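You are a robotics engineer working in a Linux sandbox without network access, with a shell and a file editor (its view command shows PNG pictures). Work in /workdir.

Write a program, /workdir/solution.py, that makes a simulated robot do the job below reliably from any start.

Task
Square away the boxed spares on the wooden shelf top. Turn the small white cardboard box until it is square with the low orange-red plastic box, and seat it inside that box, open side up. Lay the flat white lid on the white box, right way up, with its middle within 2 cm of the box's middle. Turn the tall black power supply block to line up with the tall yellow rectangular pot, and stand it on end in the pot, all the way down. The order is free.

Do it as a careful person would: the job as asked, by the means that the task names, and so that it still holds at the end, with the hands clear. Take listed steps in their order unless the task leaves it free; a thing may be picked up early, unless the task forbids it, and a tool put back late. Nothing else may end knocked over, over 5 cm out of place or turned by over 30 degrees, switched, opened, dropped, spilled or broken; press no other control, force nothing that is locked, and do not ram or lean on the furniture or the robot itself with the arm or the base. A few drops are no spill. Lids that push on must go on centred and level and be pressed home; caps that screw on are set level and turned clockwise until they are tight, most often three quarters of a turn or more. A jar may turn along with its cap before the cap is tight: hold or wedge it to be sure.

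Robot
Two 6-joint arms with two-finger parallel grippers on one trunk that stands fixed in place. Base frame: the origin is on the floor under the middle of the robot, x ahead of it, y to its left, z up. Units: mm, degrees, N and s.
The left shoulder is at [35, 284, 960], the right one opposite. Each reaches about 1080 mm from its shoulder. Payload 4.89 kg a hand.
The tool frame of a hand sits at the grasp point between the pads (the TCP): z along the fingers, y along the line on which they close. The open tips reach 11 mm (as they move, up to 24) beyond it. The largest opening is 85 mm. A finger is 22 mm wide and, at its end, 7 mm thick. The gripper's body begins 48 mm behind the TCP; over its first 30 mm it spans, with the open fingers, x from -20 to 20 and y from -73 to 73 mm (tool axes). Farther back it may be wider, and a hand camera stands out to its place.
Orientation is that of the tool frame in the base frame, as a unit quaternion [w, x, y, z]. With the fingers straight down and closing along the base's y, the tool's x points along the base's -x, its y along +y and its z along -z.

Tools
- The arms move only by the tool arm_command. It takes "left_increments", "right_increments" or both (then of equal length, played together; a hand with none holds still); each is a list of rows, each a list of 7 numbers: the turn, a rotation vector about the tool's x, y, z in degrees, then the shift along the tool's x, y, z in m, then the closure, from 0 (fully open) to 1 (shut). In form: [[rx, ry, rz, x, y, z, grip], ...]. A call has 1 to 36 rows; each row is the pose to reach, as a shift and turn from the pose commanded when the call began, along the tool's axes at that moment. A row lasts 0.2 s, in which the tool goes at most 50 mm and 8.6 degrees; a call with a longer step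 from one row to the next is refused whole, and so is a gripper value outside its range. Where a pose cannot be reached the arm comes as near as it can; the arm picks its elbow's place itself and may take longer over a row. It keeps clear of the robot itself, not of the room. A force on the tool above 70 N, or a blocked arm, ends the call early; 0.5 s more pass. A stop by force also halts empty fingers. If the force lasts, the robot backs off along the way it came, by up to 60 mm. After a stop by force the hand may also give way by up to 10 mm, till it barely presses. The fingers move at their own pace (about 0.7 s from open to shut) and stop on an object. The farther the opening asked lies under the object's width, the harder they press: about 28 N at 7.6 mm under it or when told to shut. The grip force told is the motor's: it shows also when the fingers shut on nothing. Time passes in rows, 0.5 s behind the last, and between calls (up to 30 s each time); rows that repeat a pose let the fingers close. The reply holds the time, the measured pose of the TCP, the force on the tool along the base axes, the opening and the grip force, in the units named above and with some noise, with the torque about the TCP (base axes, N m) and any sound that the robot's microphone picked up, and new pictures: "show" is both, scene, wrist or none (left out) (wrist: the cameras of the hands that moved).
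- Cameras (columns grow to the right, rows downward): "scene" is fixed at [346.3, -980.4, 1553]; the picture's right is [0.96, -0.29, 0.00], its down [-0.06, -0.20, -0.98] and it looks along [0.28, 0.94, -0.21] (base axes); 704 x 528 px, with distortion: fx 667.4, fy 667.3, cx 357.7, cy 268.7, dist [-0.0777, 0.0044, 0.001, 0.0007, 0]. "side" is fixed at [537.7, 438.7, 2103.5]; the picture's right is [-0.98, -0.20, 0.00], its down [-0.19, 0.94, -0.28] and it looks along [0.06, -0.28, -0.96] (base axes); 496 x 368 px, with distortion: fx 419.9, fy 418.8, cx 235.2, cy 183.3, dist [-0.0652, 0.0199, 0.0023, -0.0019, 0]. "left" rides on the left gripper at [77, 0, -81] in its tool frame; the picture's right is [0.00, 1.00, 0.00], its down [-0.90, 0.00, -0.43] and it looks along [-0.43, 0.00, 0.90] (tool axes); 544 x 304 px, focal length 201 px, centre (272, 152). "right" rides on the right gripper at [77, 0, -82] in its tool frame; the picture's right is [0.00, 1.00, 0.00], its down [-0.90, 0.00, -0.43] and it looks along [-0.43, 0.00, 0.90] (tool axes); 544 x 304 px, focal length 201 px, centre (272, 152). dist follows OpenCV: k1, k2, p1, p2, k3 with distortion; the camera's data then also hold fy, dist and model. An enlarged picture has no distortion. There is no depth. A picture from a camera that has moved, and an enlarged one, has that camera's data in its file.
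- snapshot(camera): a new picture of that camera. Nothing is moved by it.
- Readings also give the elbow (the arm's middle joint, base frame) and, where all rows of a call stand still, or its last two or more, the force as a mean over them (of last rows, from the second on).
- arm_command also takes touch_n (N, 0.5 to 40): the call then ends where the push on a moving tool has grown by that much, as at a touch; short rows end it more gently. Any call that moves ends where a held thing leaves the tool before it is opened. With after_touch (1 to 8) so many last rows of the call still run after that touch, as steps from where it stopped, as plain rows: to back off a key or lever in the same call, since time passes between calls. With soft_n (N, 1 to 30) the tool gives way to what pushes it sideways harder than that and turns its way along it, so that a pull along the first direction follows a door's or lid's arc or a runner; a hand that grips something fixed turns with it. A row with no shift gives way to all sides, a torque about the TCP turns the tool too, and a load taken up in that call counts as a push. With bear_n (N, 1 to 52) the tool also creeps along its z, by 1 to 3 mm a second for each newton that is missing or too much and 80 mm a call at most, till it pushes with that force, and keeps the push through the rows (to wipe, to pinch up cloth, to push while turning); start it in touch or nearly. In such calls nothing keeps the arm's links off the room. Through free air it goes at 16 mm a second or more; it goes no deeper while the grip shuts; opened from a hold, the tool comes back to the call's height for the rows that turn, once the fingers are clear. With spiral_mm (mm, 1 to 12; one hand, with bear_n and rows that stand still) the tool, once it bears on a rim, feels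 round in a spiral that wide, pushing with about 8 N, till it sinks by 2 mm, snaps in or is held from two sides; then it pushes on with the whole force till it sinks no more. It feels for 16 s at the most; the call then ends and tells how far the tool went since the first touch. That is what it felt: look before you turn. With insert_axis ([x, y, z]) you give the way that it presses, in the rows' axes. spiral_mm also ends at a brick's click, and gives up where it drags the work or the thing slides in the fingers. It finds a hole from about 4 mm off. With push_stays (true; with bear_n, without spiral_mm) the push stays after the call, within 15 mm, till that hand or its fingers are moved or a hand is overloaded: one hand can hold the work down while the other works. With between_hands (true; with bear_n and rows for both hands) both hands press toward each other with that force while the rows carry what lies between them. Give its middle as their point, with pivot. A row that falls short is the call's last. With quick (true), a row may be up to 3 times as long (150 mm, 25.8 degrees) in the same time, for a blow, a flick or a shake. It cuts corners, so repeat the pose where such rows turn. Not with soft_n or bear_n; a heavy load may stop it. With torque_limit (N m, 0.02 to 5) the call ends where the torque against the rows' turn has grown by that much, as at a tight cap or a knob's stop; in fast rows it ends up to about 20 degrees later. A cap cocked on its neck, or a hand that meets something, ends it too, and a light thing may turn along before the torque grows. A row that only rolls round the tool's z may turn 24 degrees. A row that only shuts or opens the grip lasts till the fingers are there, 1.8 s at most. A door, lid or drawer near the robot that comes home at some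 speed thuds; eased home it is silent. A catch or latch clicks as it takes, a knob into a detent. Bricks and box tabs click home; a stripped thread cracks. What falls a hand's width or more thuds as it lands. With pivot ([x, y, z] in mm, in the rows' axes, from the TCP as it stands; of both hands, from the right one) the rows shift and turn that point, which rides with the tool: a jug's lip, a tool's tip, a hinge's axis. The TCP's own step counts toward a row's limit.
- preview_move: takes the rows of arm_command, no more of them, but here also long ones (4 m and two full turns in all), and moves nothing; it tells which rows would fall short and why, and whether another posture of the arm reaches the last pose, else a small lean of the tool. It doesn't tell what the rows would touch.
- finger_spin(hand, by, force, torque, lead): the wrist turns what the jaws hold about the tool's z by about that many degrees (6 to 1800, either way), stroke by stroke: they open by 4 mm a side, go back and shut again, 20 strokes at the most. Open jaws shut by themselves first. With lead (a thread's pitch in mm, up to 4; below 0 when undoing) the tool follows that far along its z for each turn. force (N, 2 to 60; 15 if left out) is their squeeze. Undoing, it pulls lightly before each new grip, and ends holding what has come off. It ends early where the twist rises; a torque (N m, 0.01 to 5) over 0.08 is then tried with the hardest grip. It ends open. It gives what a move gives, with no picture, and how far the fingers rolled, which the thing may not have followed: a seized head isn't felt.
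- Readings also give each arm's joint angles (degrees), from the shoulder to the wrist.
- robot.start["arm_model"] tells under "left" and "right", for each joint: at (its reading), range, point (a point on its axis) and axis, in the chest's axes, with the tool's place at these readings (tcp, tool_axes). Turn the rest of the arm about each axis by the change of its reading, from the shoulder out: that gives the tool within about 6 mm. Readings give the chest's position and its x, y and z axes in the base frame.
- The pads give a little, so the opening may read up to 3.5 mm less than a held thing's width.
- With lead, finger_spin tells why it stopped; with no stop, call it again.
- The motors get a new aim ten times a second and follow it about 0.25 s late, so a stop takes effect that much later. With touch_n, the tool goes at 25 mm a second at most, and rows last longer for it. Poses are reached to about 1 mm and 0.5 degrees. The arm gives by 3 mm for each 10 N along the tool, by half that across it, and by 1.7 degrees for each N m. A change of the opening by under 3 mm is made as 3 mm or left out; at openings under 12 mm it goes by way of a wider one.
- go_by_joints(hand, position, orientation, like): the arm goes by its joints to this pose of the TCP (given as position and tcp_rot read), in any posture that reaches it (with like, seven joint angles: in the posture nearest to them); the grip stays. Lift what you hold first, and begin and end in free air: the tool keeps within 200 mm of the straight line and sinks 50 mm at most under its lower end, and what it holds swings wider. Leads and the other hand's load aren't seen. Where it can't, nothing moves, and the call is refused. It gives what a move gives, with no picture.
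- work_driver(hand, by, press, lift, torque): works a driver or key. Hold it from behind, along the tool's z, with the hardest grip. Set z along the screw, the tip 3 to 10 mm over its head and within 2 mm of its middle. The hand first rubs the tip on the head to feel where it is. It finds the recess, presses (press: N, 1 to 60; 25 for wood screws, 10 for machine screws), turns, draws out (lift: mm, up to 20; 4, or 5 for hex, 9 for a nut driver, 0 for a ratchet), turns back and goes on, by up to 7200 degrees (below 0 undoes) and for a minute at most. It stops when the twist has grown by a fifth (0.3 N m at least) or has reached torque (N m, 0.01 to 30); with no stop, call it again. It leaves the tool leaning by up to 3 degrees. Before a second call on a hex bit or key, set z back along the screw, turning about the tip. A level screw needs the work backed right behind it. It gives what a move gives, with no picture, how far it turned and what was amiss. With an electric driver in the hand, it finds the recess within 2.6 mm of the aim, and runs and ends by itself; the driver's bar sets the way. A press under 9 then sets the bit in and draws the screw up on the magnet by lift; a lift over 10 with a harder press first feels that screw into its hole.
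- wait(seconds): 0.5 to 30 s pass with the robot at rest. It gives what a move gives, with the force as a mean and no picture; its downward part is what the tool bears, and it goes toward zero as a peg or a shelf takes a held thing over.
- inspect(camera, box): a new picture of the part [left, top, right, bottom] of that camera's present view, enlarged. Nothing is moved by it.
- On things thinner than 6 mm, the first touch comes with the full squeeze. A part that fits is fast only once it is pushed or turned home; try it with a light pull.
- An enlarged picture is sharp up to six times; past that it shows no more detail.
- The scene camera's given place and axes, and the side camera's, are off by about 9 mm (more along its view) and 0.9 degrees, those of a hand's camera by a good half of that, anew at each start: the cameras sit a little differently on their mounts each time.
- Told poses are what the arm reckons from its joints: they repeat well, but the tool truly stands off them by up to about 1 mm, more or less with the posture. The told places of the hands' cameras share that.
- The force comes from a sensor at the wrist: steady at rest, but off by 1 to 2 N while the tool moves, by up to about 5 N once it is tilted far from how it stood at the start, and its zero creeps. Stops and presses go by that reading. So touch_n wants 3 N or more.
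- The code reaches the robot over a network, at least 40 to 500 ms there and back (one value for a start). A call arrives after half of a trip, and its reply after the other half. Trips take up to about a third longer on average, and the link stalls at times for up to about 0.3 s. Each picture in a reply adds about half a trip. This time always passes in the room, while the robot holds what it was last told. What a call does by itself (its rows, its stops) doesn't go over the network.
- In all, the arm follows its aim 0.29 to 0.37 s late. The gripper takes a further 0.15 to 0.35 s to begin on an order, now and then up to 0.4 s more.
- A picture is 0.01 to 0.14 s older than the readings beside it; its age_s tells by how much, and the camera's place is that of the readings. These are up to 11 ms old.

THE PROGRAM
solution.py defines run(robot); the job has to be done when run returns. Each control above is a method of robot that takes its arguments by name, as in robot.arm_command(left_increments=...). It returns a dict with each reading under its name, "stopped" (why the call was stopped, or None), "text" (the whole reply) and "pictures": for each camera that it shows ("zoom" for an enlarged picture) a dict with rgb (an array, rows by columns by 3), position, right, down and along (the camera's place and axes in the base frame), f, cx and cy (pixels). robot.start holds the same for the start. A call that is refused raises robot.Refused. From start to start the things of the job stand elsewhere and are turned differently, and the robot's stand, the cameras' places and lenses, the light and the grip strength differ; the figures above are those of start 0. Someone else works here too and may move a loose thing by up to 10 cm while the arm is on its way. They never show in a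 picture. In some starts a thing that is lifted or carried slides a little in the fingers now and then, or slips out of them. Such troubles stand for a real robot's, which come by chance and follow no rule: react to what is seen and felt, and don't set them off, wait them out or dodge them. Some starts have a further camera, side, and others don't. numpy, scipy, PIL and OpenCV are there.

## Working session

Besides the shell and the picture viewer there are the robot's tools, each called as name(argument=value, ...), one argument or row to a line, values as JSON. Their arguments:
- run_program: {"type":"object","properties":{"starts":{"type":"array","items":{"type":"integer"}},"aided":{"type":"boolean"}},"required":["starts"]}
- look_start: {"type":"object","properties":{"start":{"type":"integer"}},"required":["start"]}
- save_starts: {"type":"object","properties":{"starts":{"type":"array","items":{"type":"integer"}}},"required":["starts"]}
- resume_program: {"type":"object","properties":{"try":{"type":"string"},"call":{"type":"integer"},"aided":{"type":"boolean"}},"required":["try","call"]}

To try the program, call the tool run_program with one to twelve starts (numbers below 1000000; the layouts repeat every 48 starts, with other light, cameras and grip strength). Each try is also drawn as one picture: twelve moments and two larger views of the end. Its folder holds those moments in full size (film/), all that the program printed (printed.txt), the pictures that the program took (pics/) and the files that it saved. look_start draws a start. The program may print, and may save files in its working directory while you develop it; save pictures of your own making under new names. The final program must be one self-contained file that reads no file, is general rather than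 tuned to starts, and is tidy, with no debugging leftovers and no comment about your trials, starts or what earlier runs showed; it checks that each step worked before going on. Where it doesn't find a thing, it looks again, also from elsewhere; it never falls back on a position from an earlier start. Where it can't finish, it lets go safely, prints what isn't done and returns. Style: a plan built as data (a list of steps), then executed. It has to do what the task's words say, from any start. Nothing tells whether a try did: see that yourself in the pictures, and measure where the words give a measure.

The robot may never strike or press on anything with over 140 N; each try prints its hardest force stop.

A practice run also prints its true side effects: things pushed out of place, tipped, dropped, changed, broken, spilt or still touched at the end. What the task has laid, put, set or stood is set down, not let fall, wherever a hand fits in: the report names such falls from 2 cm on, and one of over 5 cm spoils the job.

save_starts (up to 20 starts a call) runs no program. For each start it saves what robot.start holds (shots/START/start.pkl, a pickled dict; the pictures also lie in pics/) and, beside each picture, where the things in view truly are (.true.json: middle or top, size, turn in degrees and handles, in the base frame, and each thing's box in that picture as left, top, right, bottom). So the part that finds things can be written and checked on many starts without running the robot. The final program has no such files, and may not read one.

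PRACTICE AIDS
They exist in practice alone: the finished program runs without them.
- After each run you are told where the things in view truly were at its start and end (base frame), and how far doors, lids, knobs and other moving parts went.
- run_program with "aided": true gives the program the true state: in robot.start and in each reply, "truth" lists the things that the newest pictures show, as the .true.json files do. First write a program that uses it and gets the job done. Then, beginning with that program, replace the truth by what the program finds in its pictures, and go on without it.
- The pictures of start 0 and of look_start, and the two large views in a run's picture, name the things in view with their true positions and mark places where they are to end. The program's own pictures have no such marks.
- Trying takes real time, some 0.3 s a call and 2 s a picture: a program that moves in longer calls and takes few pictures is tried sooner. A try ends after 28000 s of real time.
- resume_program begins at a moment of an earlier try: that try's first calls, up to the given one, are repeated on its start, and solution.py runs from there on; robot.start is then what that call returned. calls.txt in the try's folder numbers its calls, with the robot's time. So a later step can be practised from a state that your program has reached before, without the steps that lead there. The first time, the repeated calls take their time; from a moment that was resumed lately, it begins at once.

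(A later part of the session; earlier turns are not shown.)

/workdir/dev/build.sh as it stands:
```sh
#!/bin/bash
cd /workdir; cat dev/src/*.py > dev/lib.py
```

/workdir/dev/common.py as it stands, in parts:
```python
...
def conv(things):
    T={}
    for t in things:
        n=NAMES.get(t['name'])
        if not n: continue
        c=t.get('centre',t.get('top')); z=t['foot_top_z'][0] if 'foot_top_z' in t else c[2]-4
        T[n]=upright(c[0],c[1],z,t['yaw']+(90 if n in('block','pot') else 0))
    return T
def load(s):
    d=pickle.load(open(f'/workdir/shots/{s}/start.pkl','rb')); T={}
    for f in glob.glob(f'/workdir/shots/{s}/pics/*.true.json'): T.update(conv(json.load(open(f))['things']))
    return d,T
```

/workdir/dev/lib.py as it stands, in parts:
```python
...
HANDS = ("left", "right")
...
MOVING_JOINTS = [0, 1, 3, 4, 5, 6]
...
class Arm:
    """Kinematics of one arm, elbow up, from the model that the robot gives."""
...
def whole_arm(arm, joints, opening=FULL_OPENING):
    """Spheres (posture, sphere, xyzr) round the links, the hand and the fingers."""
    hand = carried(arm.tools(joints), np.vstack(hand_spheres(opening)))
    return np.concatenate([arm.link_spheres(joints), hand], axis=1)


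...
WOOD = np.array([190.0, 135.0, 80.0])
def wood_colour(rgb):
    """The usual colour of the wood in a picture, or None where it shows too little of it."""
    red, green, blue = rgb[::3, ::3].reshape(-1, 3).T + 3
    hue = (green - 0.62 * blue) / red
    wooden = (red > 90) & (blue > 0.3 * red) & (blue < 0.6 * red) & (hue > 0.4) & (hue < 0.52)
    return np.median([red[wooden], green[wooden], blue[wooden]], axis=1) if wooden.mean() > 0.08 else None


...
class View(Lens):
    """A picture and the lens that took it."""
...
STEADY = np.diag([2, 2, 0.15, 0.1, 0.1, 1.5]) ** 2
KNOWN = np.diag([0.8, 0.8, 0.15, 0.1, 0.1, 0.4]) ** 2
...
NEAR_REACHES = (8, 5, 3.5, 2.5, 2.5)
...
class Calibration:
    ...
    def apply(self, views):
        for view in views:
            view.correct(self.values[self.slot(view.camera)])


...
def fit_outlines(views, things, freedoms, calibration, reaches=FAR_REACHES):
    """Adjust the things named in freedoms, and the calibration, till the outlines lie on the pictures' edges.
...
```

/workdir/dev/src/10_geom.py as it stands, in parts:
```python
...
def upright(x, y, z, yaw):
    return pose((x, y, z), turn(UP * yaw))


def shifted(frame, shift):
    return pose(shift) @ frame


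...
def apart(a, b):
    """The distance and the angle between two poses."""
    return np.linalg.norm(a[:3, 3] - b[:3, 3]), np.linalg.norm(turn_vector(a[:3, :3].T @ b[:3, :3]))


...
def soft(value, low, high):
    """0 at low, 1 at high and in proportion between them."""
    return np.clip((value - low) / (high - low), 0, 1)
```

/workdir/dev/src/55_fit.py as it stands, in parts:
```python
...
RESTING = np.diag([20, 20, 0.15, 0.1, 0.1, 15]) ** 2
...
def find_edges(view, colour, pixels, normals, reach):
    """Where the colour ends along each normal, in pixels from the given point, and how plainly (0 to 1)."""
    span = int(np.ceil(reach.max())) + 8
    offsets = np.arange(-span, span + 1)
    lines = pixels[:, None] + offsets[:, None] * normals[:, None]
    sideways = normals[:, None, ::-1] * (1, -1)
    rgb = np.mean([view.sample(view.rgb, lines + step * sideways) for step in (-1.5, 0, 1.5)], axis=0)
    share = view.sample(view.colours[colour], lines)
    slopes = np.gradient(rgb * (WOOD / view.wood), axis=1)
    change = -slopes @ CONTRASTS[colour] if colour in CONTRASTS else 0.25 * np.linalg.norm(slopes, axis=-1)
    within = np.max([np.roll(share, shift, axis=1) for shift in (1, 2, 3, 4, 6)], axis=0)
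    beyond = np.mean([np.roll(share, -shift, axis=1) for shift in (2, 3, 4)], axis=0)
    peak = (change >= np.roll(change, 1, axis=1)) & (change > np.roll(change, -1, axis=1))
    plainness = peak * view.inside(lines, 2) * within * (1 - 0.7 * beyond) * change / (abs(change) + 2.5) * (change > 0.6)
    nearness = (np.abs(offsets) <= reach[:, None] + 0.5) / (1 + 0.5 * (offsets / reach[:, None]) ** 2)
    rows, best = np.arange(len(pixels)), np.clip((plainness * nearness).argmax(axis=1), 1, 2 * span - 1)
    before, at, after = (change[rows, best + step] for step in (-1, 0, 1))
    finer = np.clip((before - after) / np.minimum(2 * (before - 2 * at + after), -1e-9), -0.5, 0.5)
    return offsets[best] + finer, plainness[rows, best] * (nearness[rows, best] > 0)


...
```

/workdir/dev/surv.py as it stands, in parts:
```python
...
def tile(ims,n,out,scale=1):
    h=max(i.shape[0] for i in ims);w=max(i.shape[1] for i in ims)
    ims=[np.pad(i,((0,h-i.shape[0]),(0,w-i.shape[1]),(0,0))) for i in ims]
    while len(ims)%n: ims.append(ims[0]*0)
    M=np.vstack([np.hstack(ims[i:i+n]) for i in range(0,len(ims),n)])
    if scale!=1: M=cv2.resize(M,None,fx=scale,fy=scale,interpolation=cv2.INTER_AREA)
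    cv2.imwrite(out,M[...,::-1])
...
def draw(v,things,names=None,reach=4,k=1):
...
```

```bash
cd /workdir && ls runs/ && cat runs/009_start3/log.txt | cut -c1-220 | head -90; cat dev/surv.py | head -80; cat dev/rec.py; cat dev/common.py
```

```text
003_start2
004_start1
004_start12
005_start0
005_start11
005_start14
005_start2
005_start21
005_start28
005_start3
005_start30
005_start31
005_start5
005_start8
005_start9
006_start14
006_start2
006_start28
006_start3
006_start5
006_start9
007_start10
007_start12
007_start13
007_start16
007_start17
007_start19
007_start20
007_start22
007_start23
007_start24
007_start25
007_start6
008_start1
008_start13
008_start15
008_start21
008_start23
008_start26
008_start27
008_start29
008_start30
008_start31
008_start6
008_start7
009_start2
009_start3
010_start2
#16 search tray 0.84 (2.3 -1.4 0.9 y-0.1 t0.0/0)
#16 search pot 0.34 (10.2 6.8 1.3 y-84.7 t0.0/0)
#16 search box 0.94 (0.7 0.1 1.1 y-0.5 t0.0/0)
#16 search lid 0.95 (-1.5 2.1 1.8 y0.2 t0.0/0)
#16 align_camera True s tray s0.55/88 d1.0(1.7 -0.4 1.2 y0.1 t0.0/0) box s0.73/81 d1.0(1.2 -0.4 1.5 y-0.5 t0.0/0) lid s0.76/32 d1.1(-0.5 -1.4 2.1 y0.1 t0.0/0)
#16 align_camera True d tray s0.88/72 d1.0(1.4 0.0 0.9 y-0.0 t0.0/0) box s0.80/74 d0.9(1.0 -0.5 1.2 y-0.4 t0.0/0) lid s0.86/62 d1.1(-0.1 -1.6 1.8 y0.2 t0.0/0)
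#16 search block 0.82 (1.0 -1.8 0.9 y-0.2 t0.0/0)
#47 search tray 0.93 (1.2 -0.5 1.6 y-0.4 t0.0/0)
#47 search pot 0.90 (0.3 -1.5 -1.0 y0.3 t0.0/0)
#47 search block 0.75 (1.0 -1.8 0.5 y-0.1 t0.0/0)
#47 search box 0.90 (2.2 -0.5 1.4 y-0.6 t0.0/0)
#47 search lid 0.98 (0.5 -0.3 1.8 y-0.0 t0.0/0)
#47 adopt lllrrrllrrllrrlllrrrllrrrsd tray s0.93/1241 d0.4(1.2 -0.5 1.4 y-0.4 t0.0/0) pot s0.91/1737 d0.5(0.6 -1.2 -1.3 y0.2 t0.1/0) box s0.87/1517 d0.4(1.5 -0.8 1.2 y-0.6 t0.0/0) lid s0.99/798 d0.6(0.6 -1.3 1.6 y0.0 t0.
#47 survey top 1099.8 t=78.8
#51 confirm True lrsd pot s0.86/223 d0.8(0.5 -1.6 -1.3 y0.1 t0.1/0) block s0.66/291 d0.7(1.4 -1.5 0.2 y-0.2 t0.0/0)
#51 is_done False block true [-136.5   41.7   -4. ] y-69 t0 seen [-135.9   41.5   -2.7] t0.1
MOVE block pot r t85 b20 z164 l0 h154 e34 c5.8
#58 confirm False lrsd block s0.50/351 d0.7(1.3 -1.4 0.1 y-0.0 t0.0/0)
#58 approach TROUBLE the power supply is not seen where it was
#66 confirm False lrsd pot s0.81/361 d0.7(0.4 -1.6 -1.3 y0.2 t0.1/0) block s0.55/338 d0.7(1.2 -1.5 0.1 y0.1 t0.0/0)
#70 confirm True lrsd pot s0.83/370 d0.7(0.6 -1.4 -1.2 y0.1 t0.1/0)
#74 confirm False lrsd block s0.55/357 d0.7(1.3 -1.4 0.2 y0.1 t0.0/0)
#80 confirm False lrsd block s0.57/452 d0.7(1.3 -1.3 0.2 y0.1 t0.0/0)
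#84 search block 0.71 (1.3 -1.1 0.2 y0.0 t0.0/0)
#88 confirm False lrsd block s0.56/454 d0.7(1.3 -1.3 0.2 y0.1 t0.0/0)
#94 search block 0.66 (1.2 -1.0 0.4 y-0.0 t0.1/0)
#98 confirm False lrsd block s0.58/468 d0.7(1.1 -1.2 0.4 y0.1 t0.1/0)
#104 search block 0.72 (1.1 -1.1 0.4 y0.1 t0.1/0)
#108 confirm True lrsd block s0.65/443 d0.7(1.1 -1.4 0.4 y0.2 t0.1/0)
#108 is_done False block true [-136.5   41.7   -4. ] y-69 t0 seen [-136.3   41.6   -2.7] t0.2
MOVE block pot r t85 b20 z164 l0 h154 e34 c5.7
#115 confirm False lrsd block s0.51/352 d0.7(1.0 -1.4 0.3 y0.1 t0.1/0)
#115 approach TROUBLE the power supply is not seen where it was
#123 confirm False lrsd pot s0.83/361 d0.7(0.3 -1.6 -1.3 y0.1 t0.1/0) block s0.55/338 d0.7(1.1 -1.5 0.2 y0.2 t0.1/0)
#127 confirm True lrsd pot s0.83/370 d0.7(0.4 -1.4 -1.2 y0.1 t0.1/0)
#131 confirm False lrsd block s0.54/357 d0.7(1.0 -1.4 0.3 y0.2 t0.1/0)
#137 confirm False lrsd block s0.57/451 d0.7(1.2 -1.4 0.3 y0.1 t0.1/0)
#141 search block 0.71 (1.1 -1.3 0.2 y0.1 t0.0/0)
#145 confirm False lrsd block s0.57/451 d0.7(1.2 -1.4 0.3 y0.1 t0.1/0)
#151 search block 0.64 (1.1 -1.0 0.4 y0.0 t0.1/0)
#155 confirm False lrsd block s0.56/468 d0.7(1.0 -1.2 0.4 y0.1 t0.1/0)
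#161 search block 0.71 (1.1 -1.2 0.4 y-0.0 t0.1/0)
#165 confirm True lrsd block s0.65/442 d0.7(1.1 -1.4 0.3 y0.0 t0.1/0)
#165 is_done False block true [-136.5   41.7   -4. ] y-69 t0 seen [-136.2   41.3   -2.8] t0.2
MOVE block pot r t85 b20 z164 l0 h154 e34 c5.7
#172 confirm False lrsd block s0.52/350 d0.7(1.0 -1.4 0.3 y0.0 t0.1/0)
#172 approach TROUBLE the power supply is not seen where it was
#180 confirm False lrsd pot s0.83/362 d0.7(0.2 -1.6 -1.2 y0.1 t0.1/0) block s0.55/337 d0.7(1.0 -1.5 0.3 y0.2 t0.1/0)
#184 confirm True lrsd pot s0.83/371 d0.7(0.4 -1.4 -1.1 y0.0 t0.1/0)
#188 confirm False lrsd block s0.54/355 d0.7(1.0 -1.5 0.3 y0.2 t0.1/0)
#194 confirm False lrsd block s0.57/451 d0.7(1.1 -1.4 0.3 y0.1 t0.1/0)
#198 search block 0.71 (1.1 -1.1 0.2 y0.1 t0.0/0)
#202 confirm False lrsd block s0.57/453 d0.7(1.1 -1.3 0.2 y0.1 t0.0/0)
#208 search block 0.65 (1.0 -0.9 0.4 y0.0 t0.1/0)
#212 confirm False lrsd block s0.58/468 d0.7(1.0 -1.1 0.4 y0.1 t0.1/0)
#218 search block 0.71 (1.1 -1.1 0.4 y0.1 t0.1/0)
#222 confirm True lrsd block s0.66/445 d0.7(1.2 -1.4 0.3 y0.2 t0.1/0)
#222 is_done False block true [-136.5   41.7   -4. ] y-69 t0 seen [-136.1   41.3   -2.8] t0.1
MOVE block pot r t85 b20 z164 l0 h154 e34 c5.7
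#229 confirm False lrsd block s0.52/350 d0.7(1.1 -1.4 0.3 y0.1 t0.1/0)
#229 approach TROUBLE the power supply is not seen where it was
#237 confirm False lrsd pot s0.82/361 d0.7(0.2 -1.6 -1.1 y0.0 t0.1/0) block s0.55/337 d0.7(1.0 -1.4 0.4 y0.2 t0.1/0)
#241 confirm True lrsd pot s0.84/369 d0.7(0.4 -1.4 -1.1 y0.0 t0.1/0)
#245 confirm False lrsd block s0.54/355 d0.7(1.0 -1.4 0.3 y0.1 t0.1/0)
#251 confirm False lrsd block s0.57/451 d0.7(1.2 -1.4 0.3 y-0.0 t0.1/0)
#255 search block 0.72 (1.2 -1.1 0.2 y0.1 t0.0/0)
#259 confirm False lrsd block s0.57/452 d0.7(1.3 -1.3 0.2 y0.1 t0.0/0)
#265 search block 0.66 (1.2 -0.9 0.4 y0.0 t0.1/0)
#269 confirm False lrsd block s0.58/467 d0.7(1.0 -1.1 0.4 y0.1 t0.0/0)
#275 search block 0.72 (1.2 -1.1 0.3 y0.1 t0.1/0)
#279 confirm True lrsd block s0.66/443 d0.7(1.2 -1.3 0.3 y0.2 t0.1/0)
#279 is_done False block true [-136.5   41.7   -4. ] y-69 t0 seen [-136.    41.3   -2.9] t0.1
MOVE block pot r t85 b20 z164 l0 h154 e34 c5.7
#286 confirm False lrsd block s0.51/351 d0.7(1.0 -1.3 0.3 y0.1 t0.1/0)
#286 approach TROUBLE the power supply is not seen where it was
#294 confirm False lrsd pot s0.82/362 d0.7(0.1 -1.5 -1.1 y0.0 t0.1/0) block s0.56/338 d0.7(0.9 -1.3 0.3 y0.3 t0.1/0)
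#298 confirm True lrsd pot s0.83/370 d0.7(0.4 -1.3 -1.1 y0.0 t0.1/0)
#302 confirm False lrsd block s0.54/357 d0.7(1.0 -1.3 0.3 y0.2 t0.1/0)
#308 confirm False lrsd block s0.58/451 d0.7(1.2 -1.2 0.3 y-0.0 t0.1/0)
#312 search block 0.71 (1.2 -1.0 0.2 y0.1 t0.0/0)
#316 confirm False lrsd block s0.58/452 d0.7(1.2 -1.2 0.2 y0.0 t0.0/0)
#322 search block 0.66 (1.2 -0.9 0.4 y0.1 t0.1/0)
#326 confirm False lrsd block s0.59/467 d0.7(0.9 -1.0 0.4 y0.1 t0.0/0)
#332 search block 0.72 (1.1 -1.0 0.3 y0.1 t0.1/0)
#336 confirm True lrsd block s0.66/444 d0.7(1.1 -1.2 0.3 y0.2 t0.1/0)
#336 is_done False block true [-136.5   41.7   -4. ] y-69 t0 seen [-136.    41.4   -3. ] t0.1
MOVE block pot r t85 b20 z164 l0 h154 e34 c5.7
#343 confirm False lrsd block s0.52/351 d0.7(1.0 -1.2 0.3 y0.1 t0.1/0)
#343 approach TROUBLE the power supply is not seen where it was
#350 confirm True lsd tray s0.82/181 d0.8(0.6 -0.9 1.2 y-0.4 t0.0/0) box s0.82/125 d0.9(0.9 -0.5 1.2 y-0.2 t0.1/0)
from common import *
import os,re
def surveys():
    out={}
    for f in sorted(glob.glob('/workdir/runs/*/survey.pkl')):
        if '/004_' in f: continue
        out[int(re.search(r'start(\d+)',f).group(1))]=f
    return out
def loadsurvey(s): return pickle.load(open(surveys()[s],'rb'))
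def tile(ims,n,out,scale=1):
    h=max(i.shape[0] for i in ims);w=max(i.shape[1] for i in ims)
    ims=[np.pad(i,((0,h-i.shape[0]),(0,w-i.shape[1]),(0,0))) for i in ims]
    while len(ims)%n: ims.append(ims[0]*0)
    M=np.vstack([np.hstack(ims[i:i+n]) for i in range(0,len(ims),n)])
    if scale!=1: M=cv2.resize(M,None,fx=scale,fy=scale,interpolation=cv2.INTER_AREA)
    cv2.imwrite(out,M[...,::-1])
def mkviews(d,key='views'):
    arms={h:Arm(d['start'],h) for h in HANDS}
    return [View(v['camera'],v['picture'],np.vstack([whole_arm(arms[h],v['joints'][h])[0] for h in HANDS])) for v in d[key]]
def truth(s,d):
    T=dict(d['T'])
    return T
def draw(v,things,names=None,reach=4,k=1):
    im=cv2.resize(np.clip(v.rgb,0,255).astype(np.uint8),None,fx=k,fy=k,interpolation=cv2.INTER_CUBIC)
    for n in names or things:
        p,px,nr=outline(v,n,things)
        if not len(p): continue
        sc=v.focal[0]/((place(things[n],p)-v.frame[:3,3])@v.frame[:3,2])
        o,q=find_edges(v,KINDS[n].colour,px,nr,np.maximum(reach*sc,2))
        for a,b,c in zip(px,px+o[:,None]*nr,q):
            cv2.circle(im,tuple(np.round((a+.5)*k-.5).astype(int)),1,(0,255,0),-1)
            if c>0.1: cv2.circle(im,tuple(np.round((b+.5)*k-.5).astype(int)),1,(255,0,255),-1)
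    return im
def err(A,B): return (*(A[:2,3]-B[:2,3]).round(1),round(wrap(yaw_of(A)-yaw_of(B),180),1))
def fe(e): return '(%.1f %.1f %.1f)'%e
def hmap(H,things):
    im=cv2.applyColorMap(np.clip(H/400*255,0,255).astype(np.uint8),cv2.COLORMAP_JET)[...,::-1]*(H>0)[...,None]
    im=cv2.resize(im.astype(np.uint8),None,fx=4,fy=4,interpolation=cv2.INTER_NEAREST)
    for n,t in things.items():
        a,b,c=KINDS[n].size; P=(place(t,[(a/2,b/2,0),(-a/2,b/2,0),(-a/2,-b/2,0),(a/2,-b/2,0)])[:,:2]-GRID_ORIGIN)/CELL*4+1.5
        cv2.polylines(im,[P[:,::-1].astype(np.int32)],True,(255,255,255),1)
    c=((things['tray'][:2,3]-GRID_ORIGIN)/CELL*4).astype(int)
    return np.pad(im,((200,200),(200,200),(0,0)))[c[0]+70:c[0]+440,c[1]-20:c[1]+460][::-1,::-1]
import pickle,json
class Rec:
    """records calls and replies"""
    def __init__(s,robot,pictures=True):
        s.r=robot; s.start=robot.start; s.Refused=robot.Refused; s.log=[('start',{},robot.start)]; s.pictures=pictures; s.truth=robot.start.get('truth')
    def __getattr__(s,name):
        f=getattr(s.r,name)
        def call(**k):
            out=f(**k); s.log.append((name,k,out))
            if out.get('truth') is not None: s.truth=out['truth']
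            return out
        return call
    def save(s): pickle.dump(s.log,open('rec.pkl','wb'))
import json,glob,pickle,sys
sys.path.insert(0,'/workdir/dev')
from lib import *
NAMES={'small box':'box','orange case':'tray','small box lid':'lid','spare power supply':'block','yellow case':'pot'}
def conv(things):
    T={}
    for t in things:
        n=NAMES.get(t['name'])
        if not n: continue
        c=t.get('centre',t.get('top')); z=t['foot_top_z'][0] if 'foot_top_z' in t else c[2]-4
        T[n]=upright(c[0],c[1],z,t['yaw']+(90 if n in('block','pot') else 0))
    return T
def load(s):
    d=pickle.load(open(f'/workdir/shots/{s}/start.pkl','rb')); T={}
    for f in glob.glob(f'/workdir/shots/{s}/pics/*.true.json'): T.update(conv(json.load(open(f))['things']))
    return d,T
```

```bash
cd /workdir/dev && cat > replay.py <<'EOF'
from common import *
from surv import tile,draw
def loadrec(run): return pickle.load(open(f'/workdir/runs/{run}/rec.pkl','rb'))
def state(log,i):
    r={}
    for n,k,o in log[:i+1]: r.update(o)
    return r
def truthat(log,i):
    T={}
    for n,k,o in log[:i+1]:
        if o.get('truth'): T.update(conv(o['truth']))
    return T
def views(log,idx,cal=None):
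    arms={h:Arm(log[0][2],h) for h in HANDS}; out=[]
    for i in idx:
        n,k,o=log[i]
        if n not in('inspect','snapshot'): continue
        r=state(log,i)
        sp=np.vstack([whole_arm(arms[h],np.array(r[f'{h}_joint angles'])[MOVING_JOINTS],r[f'{h}_gripper_width'])[0] for h in HANDS])
        pic=o['pictures']['zoom' if n=='inspect' else k['camera']]
        w=wood_colour(log[0][2]['pictures'][k['camera']]['rgb'].astype(np.float32))
        out.append(View(k['camera'],pic,sp,WOOD if w is None else w))
    if cal: cal.apply(out)
    return out
def burst(log,i):
    j=i
    while log[j-1][0] in('inspect','snapshot') and i-j<7: j-=1
    return range(j,i+1)
def room(run): return pickle.load(open(f'/workdir/runs/{run}/room.pkl','rb'))
EOF
python - <<'EOF'
from replay import *
log=loadrec('009_start3'); th,cl,top,cal=room('009_start3')
V=views(log,range(55,59),cal)
f=fit_outlines(V,th,{'block':STEADY},cal,NEAR_REACHES); f.calibration.apply(V)
print(f.support)
tile([draw(v,f.things,['block']) for v in V],2,'/tmp/a.png')
for v in V:
    print(v.camera, fit_outlines([v],f.things,{'block':KNOWN},f.calibration,(2.5,)).support)
EOF
```

```text
{'block': np.float64(0.5088262931931146)}
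left {'block': np.float64(0.24436776520651307)}
right {'block': np.float64(0.6791718127516274)}
scene {'block': np.float64(0.5917203870872932)}
side {'block': np.float64(0.36363636363636365)}
```

View /tmp/a.png

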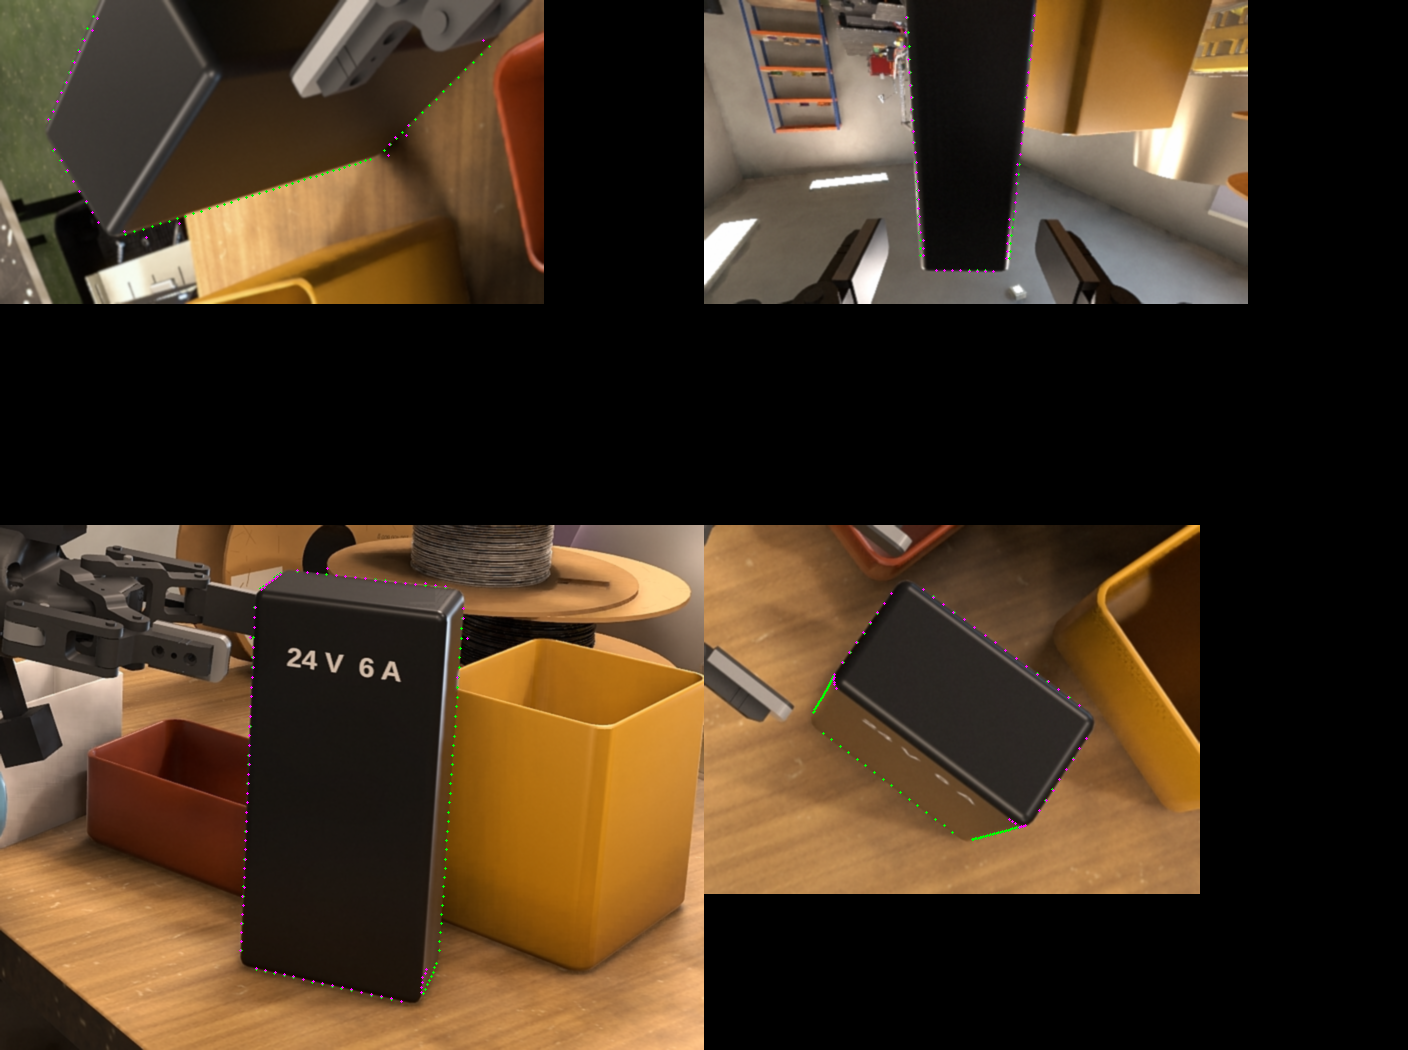

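```bash
cd /workdir/dev && python - <<'EOF'
import re
p='src/55_fit.py'; s=open(p).read()
s=s.replace('''    beyond = np.mean([np.roll(share, -shift, axis=1) for shift in (2, 3, 4)], axis=0)
''','''    beyond = np.mean([np.roll(share, -shift, axis=1) for shift in (2, 3, 4)], axis=0)
    if colour == "black":  # Seen at a slant, the glossy faces are only a darker mirror of the room.
        brightness = rgb.sum(axis=-1) + 10
        within = np.maximum(within, 0.6 * soft(np.roll(brightness, 3, axis=1) / np.roll(brightness, -3, axis=1), 0.96, 0.8))
''')
open(p,'w').write(s)
EOF
./build.sh; python - <<'EOF'
from replay import *
rng=np.random.default_rng(0)
for run in ('009_start3','009_start2'):
    log=loadrec(run); th,cl,top,cal=room(run)
    for i in ([51,58,66,80,108] if run.endswith('3') else [51,58]):
        while log[i][0] not in('inspect','snapshot'): i+=1
        V=views(log,burst(log,i),cal)
        f=fit_outlines(V,th,{'block':STEADY},cal,NEAR_REACHES)
        w=[]
        for k in range(10):
            a=rng.uniform(0,6.3); d=rng.uniform(15,70)
            B=shifted(th['block'],(d*np.cos(a),d*np.sin(a),0))@upright(0,0,0,rng.normal(0,8))
            g=fit_outlines(V,{**th,'block':B},{'block':RESTING},cal,NEAR_REACHES)
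            if apart(g.things['block'],th['block'])[0]>4: w.append(g.support['block'])
        print(run,i,len(V),'%.2f'%f.support['block'],np.round(sorted(w),2), np.round(apart(f.things['block'],th['block']),1))
EOF
```

```text
009_start3 51 4 0.81 [0.07 0.08 0.08 0.11 0.11 0.12 0.13 0.2  0.22 0.24] [0.3 0.1]
009_start3 58 4 0.75 [0.04 0.07 0.07 0.09 0.11 0.11 0.11 0.19 0.19 0.2 ] [0.3 0.2]
009_start3 66 4 0.78 [0.05 0.06 0.07 0.09 0.11 0.12 0.15 0.2  0.24 0.31] [0.4 0. ]
009_start3 80 4 0.79 [0.06 0.07 0.15 0.15 0.16 0.18 0.25 0.29 0.44] [0.2 0.1]
009_start3 108 8 0.83 [0.07 0.07 0.11 0.12 0.14 0.15 0.17 0.19 0.21 0.33] [0.4 0.2]
009_start2 51 4 0.86 [0.05 0.06 0.08 0.09 0.14 0.17 0.21 0.22 0.4  0.47] [0.2 0. ]
009_start2 58 1 0.28 [0.   0.   0.01 0.03 0.05 0.05 0.05 0.09 0.12 0.26] [0.3 0. ]
```

```bash
cd /workdir && sed -n 14,200p runs/009_start2/log.txt | cut -c1-250; echo; sed -n 90,200p runs/009_start3/log.txt | grep -v block | cut -c1-250 | head -70
```

```text
#47 survey top 1100.1 t=91.2
#51 confirm True lrsd pot s0.84/286 d0.8(-1.2 1.5 -1.0 y-0.3 t0.1/0) block s0.75/290 d0.9(-0.2 1.6 1.5 y0.2 t0.1/0)
#51 is_done False block true [-108.8  -70.4   -4. ] y-85 t0 seen [-107.5  -71.2   -2.1] t0.0
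MOVE block pot r t65 b26 z164 l0 h154 e23 c8.6
#56 confirm True rsd block s0.80/296 d0.8(-0.2 1.8 1.4 y0.2 t0.1/0)
#61 confirm True lrsd block s0.83/235 d0.8(-0.1 1.8 1.3 y0.2 t0.1/0)
#70 follow_held True llrsd block s0.80/215 d0.9(-0.5 1.0 0.4 y0.4 t0.3/0) pot s0.89/272 d0.7(-1.1 1.5 -0.9 y-0.3 t0.0/0) -> (-0.5 1.0 0.4 y0.4 t0.3/0) slid 0.7 0.1
#71 carry TROUBLE the right hand did not get there: it fell short
#72 replan r t65 b25 z164 l0 h22 e23 c8.6
#76 follow_held True lrsd block s0.64/251 d0.9(-0.7 0.9 -4.9 y0.6 t0.2/0) -> (-0.6 0.9 0.3 y0.6 t0.2/0) slid 0.6 0.2
#81 follow_held True lrsd block s0.81/221 d0.9(-0.0 1.2 0.3 y0.3 t0.3/0) -> (-0.0 1.2 0.3 y0.3 t0.3/0) slid 0.5 0.1
     #82 stop stopped in row 10 (right hand): the force on the tool changed by as much as
#82 lower [-0.2 -0.6  0.3]
#89 confirm True lrsd pot s0.89/276 d0.7(-1.1 1.4 -0.8 y-0.3 t0.0/0) block s0.80/293 d0.7(-0.4 1.2 0.6 y0.4 t0.0/0)
#89 is_done False block true [-108.8  -70.4   -4. ] y-85 t0 seen [-107.9  -71.3   -3.1] t0.0
MOVE block pot r t60 b28 z166 l0 h154 e19 c8.3
#96 confirm True lrsd block s0.81/353 d0.7(-1.6 0.2 0.6 y-2.0 t0.1/0)
#101 confirm True lrsd block s0.83/272 d0.7(-1.7 0.2 0.6 y-2.1 t0.1/0)
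#110 follow_held True llrsd block s0.85/246 d0.8(-0.9 1.5 0.6 y-0.1 t0.4/0) pot s0.94/302 d0.7(-1.1 1.4 -0.8 y-0.3 t0.0/0) -> (-0.9 1.5 0.6 y-0.1 t0.4/0) slid 13.8 0.6
#110 replan r t59 b26 z180 l0 h154 e19 c8.3
#116 follow_held True lrssd block s0.82/316 d0.8(-1.1 1.3 0.3 y-0.1 t0.4/0) pot s0.95/366 d0.7(-1.2 1.2 -0.9 y-0.4 t0.0/0) -> (-1.1 1.3 0.3 y-0.1 t0.4/0) slid 0.4 0.5
#123 follow_held True llrssd block s0.80/361 d0.7(-0.6 1.5 0.6 y0.2 t0.6/1) pot s0.97/376 d0.6(-1.1 1.2 -0.9 y-0.5 t0.0/0) -> (-0.6 1.5 0.6 y0.2 t0.6/1) slid 0.4 0.2
#130 follow_held True llrssd block s0.84/402 d0.6(-1.3 0.7 0.4 y-0.4 t0.5/1) pot s0.96/341 d0.6(-1.1 1.2 -0.9 y-0.5 t0.0/0) -> (-1.3 0.7 0.4 y-0.4 t0.5/1) slid 0.6 0.1
#136 follow_held True lrssd block s0.83/361 d0.7(-1.1 1.1 0.4 y-0.1 t0.6/1) pot s0.93/310 d0.6(-1.1 1.5 -1.0 y-0.5 t0.0/0) -> (-1.1 1.1 0.4 y-0.1 t0.6/1) slid 0.2 0.0
     #138 stop stopped in row 7 (right hand): the force on the tool changed by as much as 
#138 lower [-0.5 -0.2  0.9]
#145 confirm True lrsd pot s0.93/335 d0.6(-1.4 1.2 -0.9 y-0.5 t0.0/0) block s0.72/152 d0.7(-1.0 0.6 -0.3 y0.4 t0.1/0)
#145 is_done True block true [-0.6  1.3  0. ] y-1 t0 seen [-0.5  0.5  0.1] t0.0
#148 confirm False lsd tray s0.87/198 d0.7(-1.4 0.8 1.2 y-0.2 t0.0/0) box s0.57/13 d20.2(-2.2 0.5 1.4 y-0.2 t0.0/0)
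#151 confirm True lsd tray s0.83/196 d0.7(-1.4 0.8 1.2 y-0.2 t0.0/0)
#152 confirm False s box s0.57/13 d20.2(-2.5 0.0 1.4 y-0.1 t0.0/0)
#158 confirm True lrsd box s0.91/353 d0.7(-1.6 1.2 1.4 y-0.1 t0.0/0)
#158 is_done False box true [200.9 103.1  -4. ] y83 t0 seen [200.7 104.2  -4.3] t0.0
MOVE box tray l t45 b0 z78 l0 h79 e31 c2.1
#165 confirm True lrsd box s0.91/356 d0.6(-1.3 1.8 1.4 y-0.1 t0.1/0)
#170 confirm True lrsd box s0.88/262 d0.6(-1.3 1.6 1.4 y-0.0 t0.0/0)
#180 follow_held True lrssdd box s0.83/278 d0.7(-1.0 0.4 1.4 y0.2 t0.2/0) tray s0.85/339 d0.6(-1.2 1.2 1.2 y-0.3 t0.0/0) -> (-1.0 0.4 1.4 y0.2 t0.2/0) slid 0.9 0.4
#187 follow_held True lrrssd box s0.89/274 d0.7(-1.0 1.2 1.2 y0.6 t0.6/0) tray s0.84/275 d0.6(-0.9 0.8 1.0 y-0.4 t0.0/0) -> (-1.0 1.2 1.2 y0.6 t0.6/0) slid 1.3 0.4
#194 follow_held True lrrssd box s0.88/281 d0.7(-0.0 1.0 1.3 y0.9 t0.3/0) tray s0.82/275 d0.6(-0.8 1.1 0.9 y-0.4 t0.1/0) -> (-0.0 1.0 1.3 y0.9 t0.3/0) slid 0.2 0.2
#201 follow_held True lrrssd box s0.91/274 d0.7(-0.1 1.9 1.2 y0.5 t0.4/1) tray s0.82/276 d0.6(-0.6 1.4 0.9 y-0.4 t0.1/0) -> (-0.1 1.9 1.2 y0.5 t0.4/1) slid 0.8 0.1
#208 follow_held True lrrssd box s0.89/244 d0.7(-0.4 1.5 1.1 y1.0 t0.3/0) tray s0.79/246 d0.6(-0.5 1.6 0.8 y-0.4 t0.1/0) -> (-0.4 1.5 1.1 y1.0 t0.3/0) slid 0.9 0.1
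#215 follow_held True lrrssd box s0.88/278 d0.7(0.1 1.6 0.9 y0.6 t0.2/1) tray s0.76/212 d0.8(-0.4 1.5 0.8 y-0.4 t0.1/0) -> (0.1 1.6 0.9 y0.6 t0.2/1) slid 0.4 0.4
#222 follow_held True lrrssd box s0.91/296 d0.7(0.1 2.7 0.7 y-0.2 t0.2/0) tray s0.75/224 d0.6(-0.2 1.8 0.8 y-0.4 t0.1/0) -> (0.1 2.7 0.7 y-0.2 t0.2/0) slid 0.6 0.0
#229 follow_held True lrrssd box s0.90/292 d0.7(-0.2 2.2 0.7 y0.3 t0.4/1) tray s0.77/230 d0.6(-0.3 1.9 0.8 y-0.4 t0.1/0) -> (-0.2 2.2 0.7 y0.3 t0.4/1) slid 0.1 0.0
     #230 stop stopped in row 24 (left hand): the force on the tool changed by as much as 
#230 lower [ 0.8 -0.5  0.6]
#237 confirm True lrsd tray s0.78/240 d0.6(-0.4 1.6 0.9 y-0.3 t0.1/0) box s0.94/172 d0.6(0.0 1.8 1.3 y-0.4 t0.1/0)
#237 is_done True box true [-0.8 -0.5  0. ] y0 t0 seen [-0.5 -0.8 -0. ] t0.0
#242 confirm True lrsdd box s0.94/173 d0.7(-0.1 1.6 1.3 y-0.4 t0.1/0) lid s0.95/251 d0.9(-0.5 1.3 1.0 y0.0 t0.0/0)
#242 is_done False lid true [326.9 209.  -81. ] y-43 t0 seen [-325.2 -211.3  -81.1] t0.1
MOVE lid box l t20 b4 z25 l0 h36 e27 c3.2
#249 confirm True lrsd lid s0.93/219 d0.7(-0.9 0.7 1.0 y0.1 t0.0/0)
#254 confirm True lrsd lid s0.90/187 d0.7(-1.1 0.5 1.1 y0.1 t0.0/0)
#263 follow_held True lrrsd lid s0.83/144 d1.0(-1.6 -0.1 0.9 y0.0 t0.2/0) box s0.93/139 d0.7(-0.4 1.2 1.3 y-0.4 t0.1/0) -> (-1.6 -0.1 0.9 y0.0 t0.2/0) slid 1.8 0.1
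#268 follow_held True lrsd lid s0.90/168 d0.6(-0.3 0.7 0.7 y-0.4 t0.4/0) box s0.93/152 d0.6(-0.5 1.0 1.4 y-0.4 t0.1/0) -> (-0.3 0.7 0.7 y-0.4 t0.4/0) slid 1.9 0.1
#273 follow_held True lrsd lid s0.83/167 d0.6(-0.4 1.2 1.2 y0.1 t0.4/0) box s0.92/129 d0.6(-0.5 1.0 1.4 y-0.4 t0.1/0) -> (-0.4 1.2 1.2 y0.1 t0.4/0) slid 0.6 0.1
#278 follow_held True lrsd lid s0.81/168 d0.6(-0.8 0.3 0.6 y0.5 t0.2/0) box s0.89/94 d0.8(-0.4 1.1 1.4 y-0.5 t0.1/0) -> (-0.8 0.3 0.6 y0.5 t0.2/0) slid 0.8 0.1
#283 follow_held True lrsd lid s0.86/165 d0.6(-0.7 0.2 0.5 y0.1 t0.2/0) box s0.87/93 d0.7(-0.5 1.0 1.5 y-0.5 t0.1/0) -> (-0.7 0.2 0.5 y0.1 t0.2/0) slid 0.4 0.1
#288 follow_held True lrsd lid s0.88/160 d0.7(-0.7 0.7 1.3 y-0.3 t0.7/1) box s0.87/89 d0.7(-0.5 1.1 1.5 y-0.4 t0.1/0) -> (-0.7 0.7 1.3 y-0.3 t0.7/1) slid 0.2 0.0
#293 follow_held True lrsd lid s0.84/160 d0.7(-0.4 0.6 1.4 y-0.3 t0.2/0) box s0.87/90 d0.7(-0.5 1.1 1.5 y-0.4 t0.1/0) -> (-0.4 0.6 1.4 y-0.3 t0.2/0) slid 0.3 0.1
     #294 stop stopped in row 12 (left hand): the force on the tool changed by as much as 
#294 lower [ 0.3 -0.4  2.5]
#301 confirm True lrsd box s0.76/31 d0.8(-1.2 0.7 1.5 y-0.6 t0.1/0) lid s0.90/225 d0.7(-1.3 0.6 1.8 y-0.3 t0.4/0)
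#301 is_done True lid true [0. 0. 0.] y0 t0 seen [ 0.2 -0.   0.3] t0.4
#305 confirm True lrsd pot s0.92/348 d0.7(-1.1 0.8 -0.8 y-0.2 t0.0/0) block s0.66/137 d0.8(-0.5 0.2 -0.3 y0.7 t0.0/0)
#305 is_done True block true [-0.6  1.3  0. ] y-1 t0 seen [-0.3  0.5  0. ] t0.0
#309 confirm True lrsd tray s0.84/246 d0.7(-0.9 0.9 0.9 y-0.3 t0.1/0) box s0.76/31 d0.8(-1.3 0.8 1.5 y-0.6 t0.1/0)
#309 is_done True box true [-0.3 -1.4  0. ] y0 t0 seen [-0.6 -1.2  0.2] t0.0
#313 confirm True lrsd box s0.76/31 d0.8(-1.2 0.8 1.5 y-0.6 t0.1/0) lid s0.91/208 d0.7(-1.1 0.9 1.4 y-0.3 t0.5/0)
#313 is_done True lid true [0. 0. 0.] y0 t0 seen [-0.1  0.  -0.1] t0.4
cpu 22 pics 221

#350 confirm True lsd tray s0.82/181 d0.8(0.6 -0.9 1.2 y-0.4 t0.0/0) box s0.82/125 d0.9(0.9 -0.5 1.2 y-0.2 t0.1/0)
#350 is_done False box true [-117.1  -32.9   -4. ] y87 t0 seen [117.   33.3  -4.4] t0.1
MOVE box tray l t15 b0 z78 l0 h79 e33 c3.5
#357 confirm False lrsd box s0.04/348 d1.3(-73.9 -62.6 1.2 y-0.1 t0.1/0)
#357 approach TROUBLE the white box is not seen where it was
#365 confirm False lrsd tray s0.91/288 d0.7(0.7 -0.6 1.2 y-0.4 t0.1/0) box s0.08/355 d1.4(-73.1 -62.2 1.3 y-4.9 t0.1/0)
#369 confirm True lrsd tray s0.89/292 d0.7(0.5 -0.6 1.2 y-0.4 t0.1/0)
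#373 confirm False lrsd box s0.05/359 d1.5(-74.2 -62.8 1.2 y-2.6 t0.1/0)
#379 confirm False lrsd box s0.05/376 d2.2(-74.3 -62.0 1.2 y-3.2 t0.1/0)
#383 search box 0.86 (1.3 -0.1 0.3 y-0.4 t0.0/0)
#387 confirm True lrsd box s0.85/349 d0.7(0.7 -0.3 0.4 y-0.4 t0.0/0)
#387 is_done False box true [-102.6   63.2   -4. ] y87 t0 seen [103.1 -62.9  -5.1] t0.1
MOVE box tray l t30 b0 z79 l0 h79 e58 c3.4
#394 confirm True lrsd box s0.87/309 d0.7(0.8 -0.3 0.5 y-0.3 t0.0/0)
#399 confirm True lrsd box s0.84/238 d0.7(0.7 -0.2 0.5 y-0.2 t0.0/0)
#408 follow_held True lrsdd box s0.89/257 d0.7(0.7 0.4 0.6 y-0.1 t0.4/0) tray s0.89/270 d0.6(1.1 -0.5 0.9 y-0.4 t0.1/0) -> (0.7 0.4 0.6 y-0.1 t0.4/0) slid 0.4 0.3
#414 follow_held True lrssd box s0.90/283 d0.6(0.9 -1.3 0.8 y-0.1 t0.2/1) tray s0.86/234 d0.6(1.1 -0.8 0.9 y-0.1 t0.1/0) -> (0.9 -1.3 0.8 y-0.1 t0.2/1) slid 0.8 0.2
#420 follow_held True lrssd box s0.88/272 d0.6(0.7 -1.5 -0.2 y0.1 t0.6/1) tray s0.85/192 d0.6(1.0 -0.9 0.8 y-0.4 t0.1/0) -> (0.7 -1.5 -0.2 y0.1 t0.6/1) slid 0.4 0.3
     #421 stop stopped in row 25 (left hand): the force on the tool changed by as much as 
#421 lower [ 0.7 -0.5 -0.7]
#428 confirm True lrsd tray s0.70/215 d0.6(0.6 -1.6 0.8 y-0.4 t0.1/0) box s0.93/169 d0.6(1.0 -1.1 1.2 y-0.5 t0.1/0)
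#428 is_done True box true [-0.1 -1.4  0. ] y0 t0 seen [ 0.1  0.8 -0.1] t0.0
#432 confirm True lrsd box s0.93/168 d0.6(0.8 -1.0 1.2 y-0.5 t0.1/0) lid s0.83/64 d1.9(-0.2 -0.7 1.6 y-0.1 t0.0/0)
#432 is_done False lid true [-320.   107.4  -81. ] y56 t0 seen [-321.9  104.5  -80. ] t0.2
MOVE lid box l t15 b4 z24 l0 h36 e38 c2.0
#438 confirm True lsd lid s0.94/181 d0.7(-0.2 -0.9 1.6 y-0.0 t0.0/0)
#442 confirm True lsd lid s0.86/172 d0.7(-0.3 -0.9 1.6 y-0.0 t0.0/0)
#451 follow_held True lrsdd lid s0.82/152 d0.6(-0.3 -0.4 0.9 y0.0 t0.0/0) box s0.92/121 d0.6(0.5 -0.7 1.2 y-0.5 t0.1/0) -> (-0.3 -0.4 0.9 y0.0 t0.0/0) slid 0.5 0.3
#457 follow_held True lrsdd lid s0.38/194 d0.8(1.8 -0.3 -6.9 y0.4 t8.8/0) box s0.93/138 d0.6(0.4 -1.0 1.2 y-0.5 t0.1/0) -> (0.5 -0.5 0.7 y0.4 t0.2/0) slid 0.9 0.2
#463 follow_held True lrsdd lid s0.82/177 d0.6(-0.1 -1.3 0.5 y0.1 t0.2/0) box s0.94/148 d0.6(0.5 -0.7 1.2 y-0.4 t0.1/0) -> (-0.1 -1.3 0.5 y0.1 t0.2/0) slid 0.1 0.1
#468 follow_held True lrsd lid s0.83/159 d0.7(0.3 -1.3 0.8 y-0.4 t0.4/1) box s0.91/103 d0.6(0.5 -0.9 1.3 y-0.3 t0.1/0) -> (0.3 -1.3 0.8 y-0.4 t0.4/1) slid 0.7 0.1
#473 follow_held True lrsd lid s0.82/148 d0.8(0.4 -0.6 0.9 y0.4 t0.2/0) box s0.84/76 d0.7(0.4 -0.8 1.3 y-0.5 t0.1/0) -> (0.4 -0.6 0.9 y0.4 t0.2/0) slid 0.9 0.1
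#478 follow_held True lrsd lid s0.80/139 d0.8(0.2 -0.5 0.4 y0.0 t0.2/0) box s0.88/74 d0.6(0.4 -0.7 1.3 y-0.6 t0.1/0) -> (0.2 -0.5 0.4 y0.0 t0.2/0) slid 0.4 0.1
#483 follow_held True lrsd lid s0.80/131 d0.9(-0.5 -0.8 0.8 y-0.0 t0.4/1) box s0.89/78 d0.7(0.5 -0.8 1.3 y-0.6 t0.1/0) -> (-0.5 -0.8 0.8 y-0.0 t0.4/1) slid 0.3 0.0
#488 follow_held True lrsd lid s0.33/147 d1.3(-2.6 1.7 -5.3 y0.4 t9.1/0) box s0.86/59 d0.7(0.6 -0.7 1.3 y-0.7 t0.1/0) -> (-0.3 -0.3 0.8 y0.4 t0.1/0) slid 0.3 0.1
#493 follow_held True lrsd lid s0.34/145 d1.3(-2.8 1.8 -5.6 y0.4 t9.3/0) box s0.86/61 d0.7(0.6 -0.7 1.3 y-0.6 t0.1/0) -> (-0.4 -0.3 0.7 y0.4 t0.1/0) slid 0.4 0.2
     #494 stop stopped in row 13 (left hand): the force on the tool changed by as much as 
#494 lower [-0.3 -0.6  1.8]
#501 confirm True lrsd box s0.74/28 d0.8(0.2 -1.0 1.3 y-0.4 t0.1/0) lid s0.88/206 d0.8(-0.5 -1.0 1.4 y0.3 t0.3/0)
#501 is_done True lid true [0.8 0.7 0. ] y-1 t0 seen [0.3 0.1 0. ] t0.2
#505 confirm True lrsd tray s0.79/230 d0.7(0.0 -1.4 0.9 y-0.3 t0.1/0) box s0.74/28 d0.8(0.2 -1.1 1.3 y-0.9 t0.1/0)
#505 is_done True box true [-0.1 -1.4  0. ] y0 t0 seen [ 0.2  1.2 -0.1] t0.1
#509 confirm True lrsd box s0.74/28 d0.8(0.3 -1.0 1.3 y-0.6 t0.1/0) lid s0.88/206 d0.8(-0.4 -1.0 1.3 y0.3 t0.3/0)
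#509 is_done True lid true [0.8 0.7 0. ] y-1 t0 seen [ 0.2  0.1 -0.1] t0.2
#520 approach TROUBLE the power supply is not seen where it was
#532 confirm True lrsd pot s0.82/360 d0.7(-0.1 -1.2 -0.9 y0.0 t0.1/0)
#577 approach TROUBLE the power supply is not seen where it was
#589 confirm True lrsd pot s0.82/359 d0.7(0.1 -1.1 -0.9 y0.0 t0.1/0)
#634 approach TROUBLE the power supply is not seen where it was
#646 confirm True lrsd pot s0.84/359 d0.7(0.1 -1.2 -0.9 y0.0 t0.1/0)
#691 approach TROUBLE the power supply is not seen where it was
#703 confirm True lrsd pot s0.84/360 d0.7(0.1 -1.1 -0.9 y0.0 t0.1/0)
#748 approach TROUBLE the power supply is not seen where it was
#760 confirm True lrsd pot s0.82/359 d0.8(0.1 -1.1 -0.9 y0.0 t0.1/0)
```

```bash
cd /workdir && cat solution.py; cat runs/010_start2/printed.txt | head -40; cat dev/t_plan.py
```

```text
import sys,pickle; sys.path.insert(0,'/workdir/dev')
from lib import *
def run(robot):
    room=Room(); body=Body(robot,room); out=[]
    for h in HANDS: body.park(h)
    h='right'; arm=body.arms[h]; q0=body.joints(h)
    def goto(q): 
        st=body.follow(h,arm.tools(joint_line(body.joints(h),q)[1:]))
    goto(np.array([-10,-5,45,60,90,0.]))
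    for i,pitch in enumerate((20,60,100,140,180)):
      for roll in list(range(-165,166,15))[::1 if i%2==0 else -1]:
        q=np.array([-10,-5,45,pitch,90,roll]); goto(q)
        for sgn in (1,-1):
            Q=np.tile(q,(17,1)).astype(float); Q[:,4]=90+sgn*np.linspace(32,80,17)
            rows=[[*turn_vector(s[:3,:3]).tolist(),*(s[:3,3]/1000).tolist(),0] for s in inverse(body.tool(h))@arm.tools(Q)]
            t=robot.preview_move(right_increments=rows)['text']
            out.append((pitch,roll,sgn,body.joints(h),t))
    pickle.dump(out,open('pv.pkl','wb'))
from surv import *
import time
def desc(m,arms):
    if m is None: return 'NONE'
    q=arms[m.hand].joints(np.vstack([m.approach,m.carry,m.descent])); G=m.grasp.tool
    t=np.degrees(np.arccos(-G[2,2]))*(1 if G[2,0]<0 else -1); hov=m.descent[0]@inverse(G)
    return f"{m.hand[0]} t{t:.0f} b{np.hypot(*G[:2,3]):.0f} z{G[2,3]:.0f} l{tilt_of(hov):.0f} h{hov[2,3]-m.goal[2,3]:.0f} e{q[:,2].min():.0f} c{m.cost:.1f}"
def setup(s):
    d,T=load(s)
    if s==11: T['pot']=upright(591,-695,1100,0)
    if s==0: T['pot']=upright(905,-5,1100,45)
    room=Room(); room.things=dict(T); H=np.zeros(GRID_SHAPE); H[-1,-1]=10; room.set_clutter(H); room.stands=[t[:2,3] for t in T.values()]
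    return d,room,{h:Arm(d,h) for h in HANDS}
if __name__=='__main__':
  for s in (map(int,sys.argv[1:]) if sys.argv[1:] else range(36)):
    d,room,arms=setup(s); o=f'{s:2d}'; t0=time.time()
    for n,tg in (('block','pot'),('box','tray'),('lid','box')):
        o+=' |'
        for i in range(3):
            m=plan_next_move(room,arms,n,tg); o+=' '+desc(m,arms)
            if m is None or m.target: break
            o+=f' [{apart(room.things[n],m.goal)[0]:.0f},{apart(room.things[n],m.goal)[1]:.0f}]=>'; room.things[n]=m.goal
        room.things[n]=seat(room,tg)
    print(o,round(time.time()-t0,1),flush=True)
```

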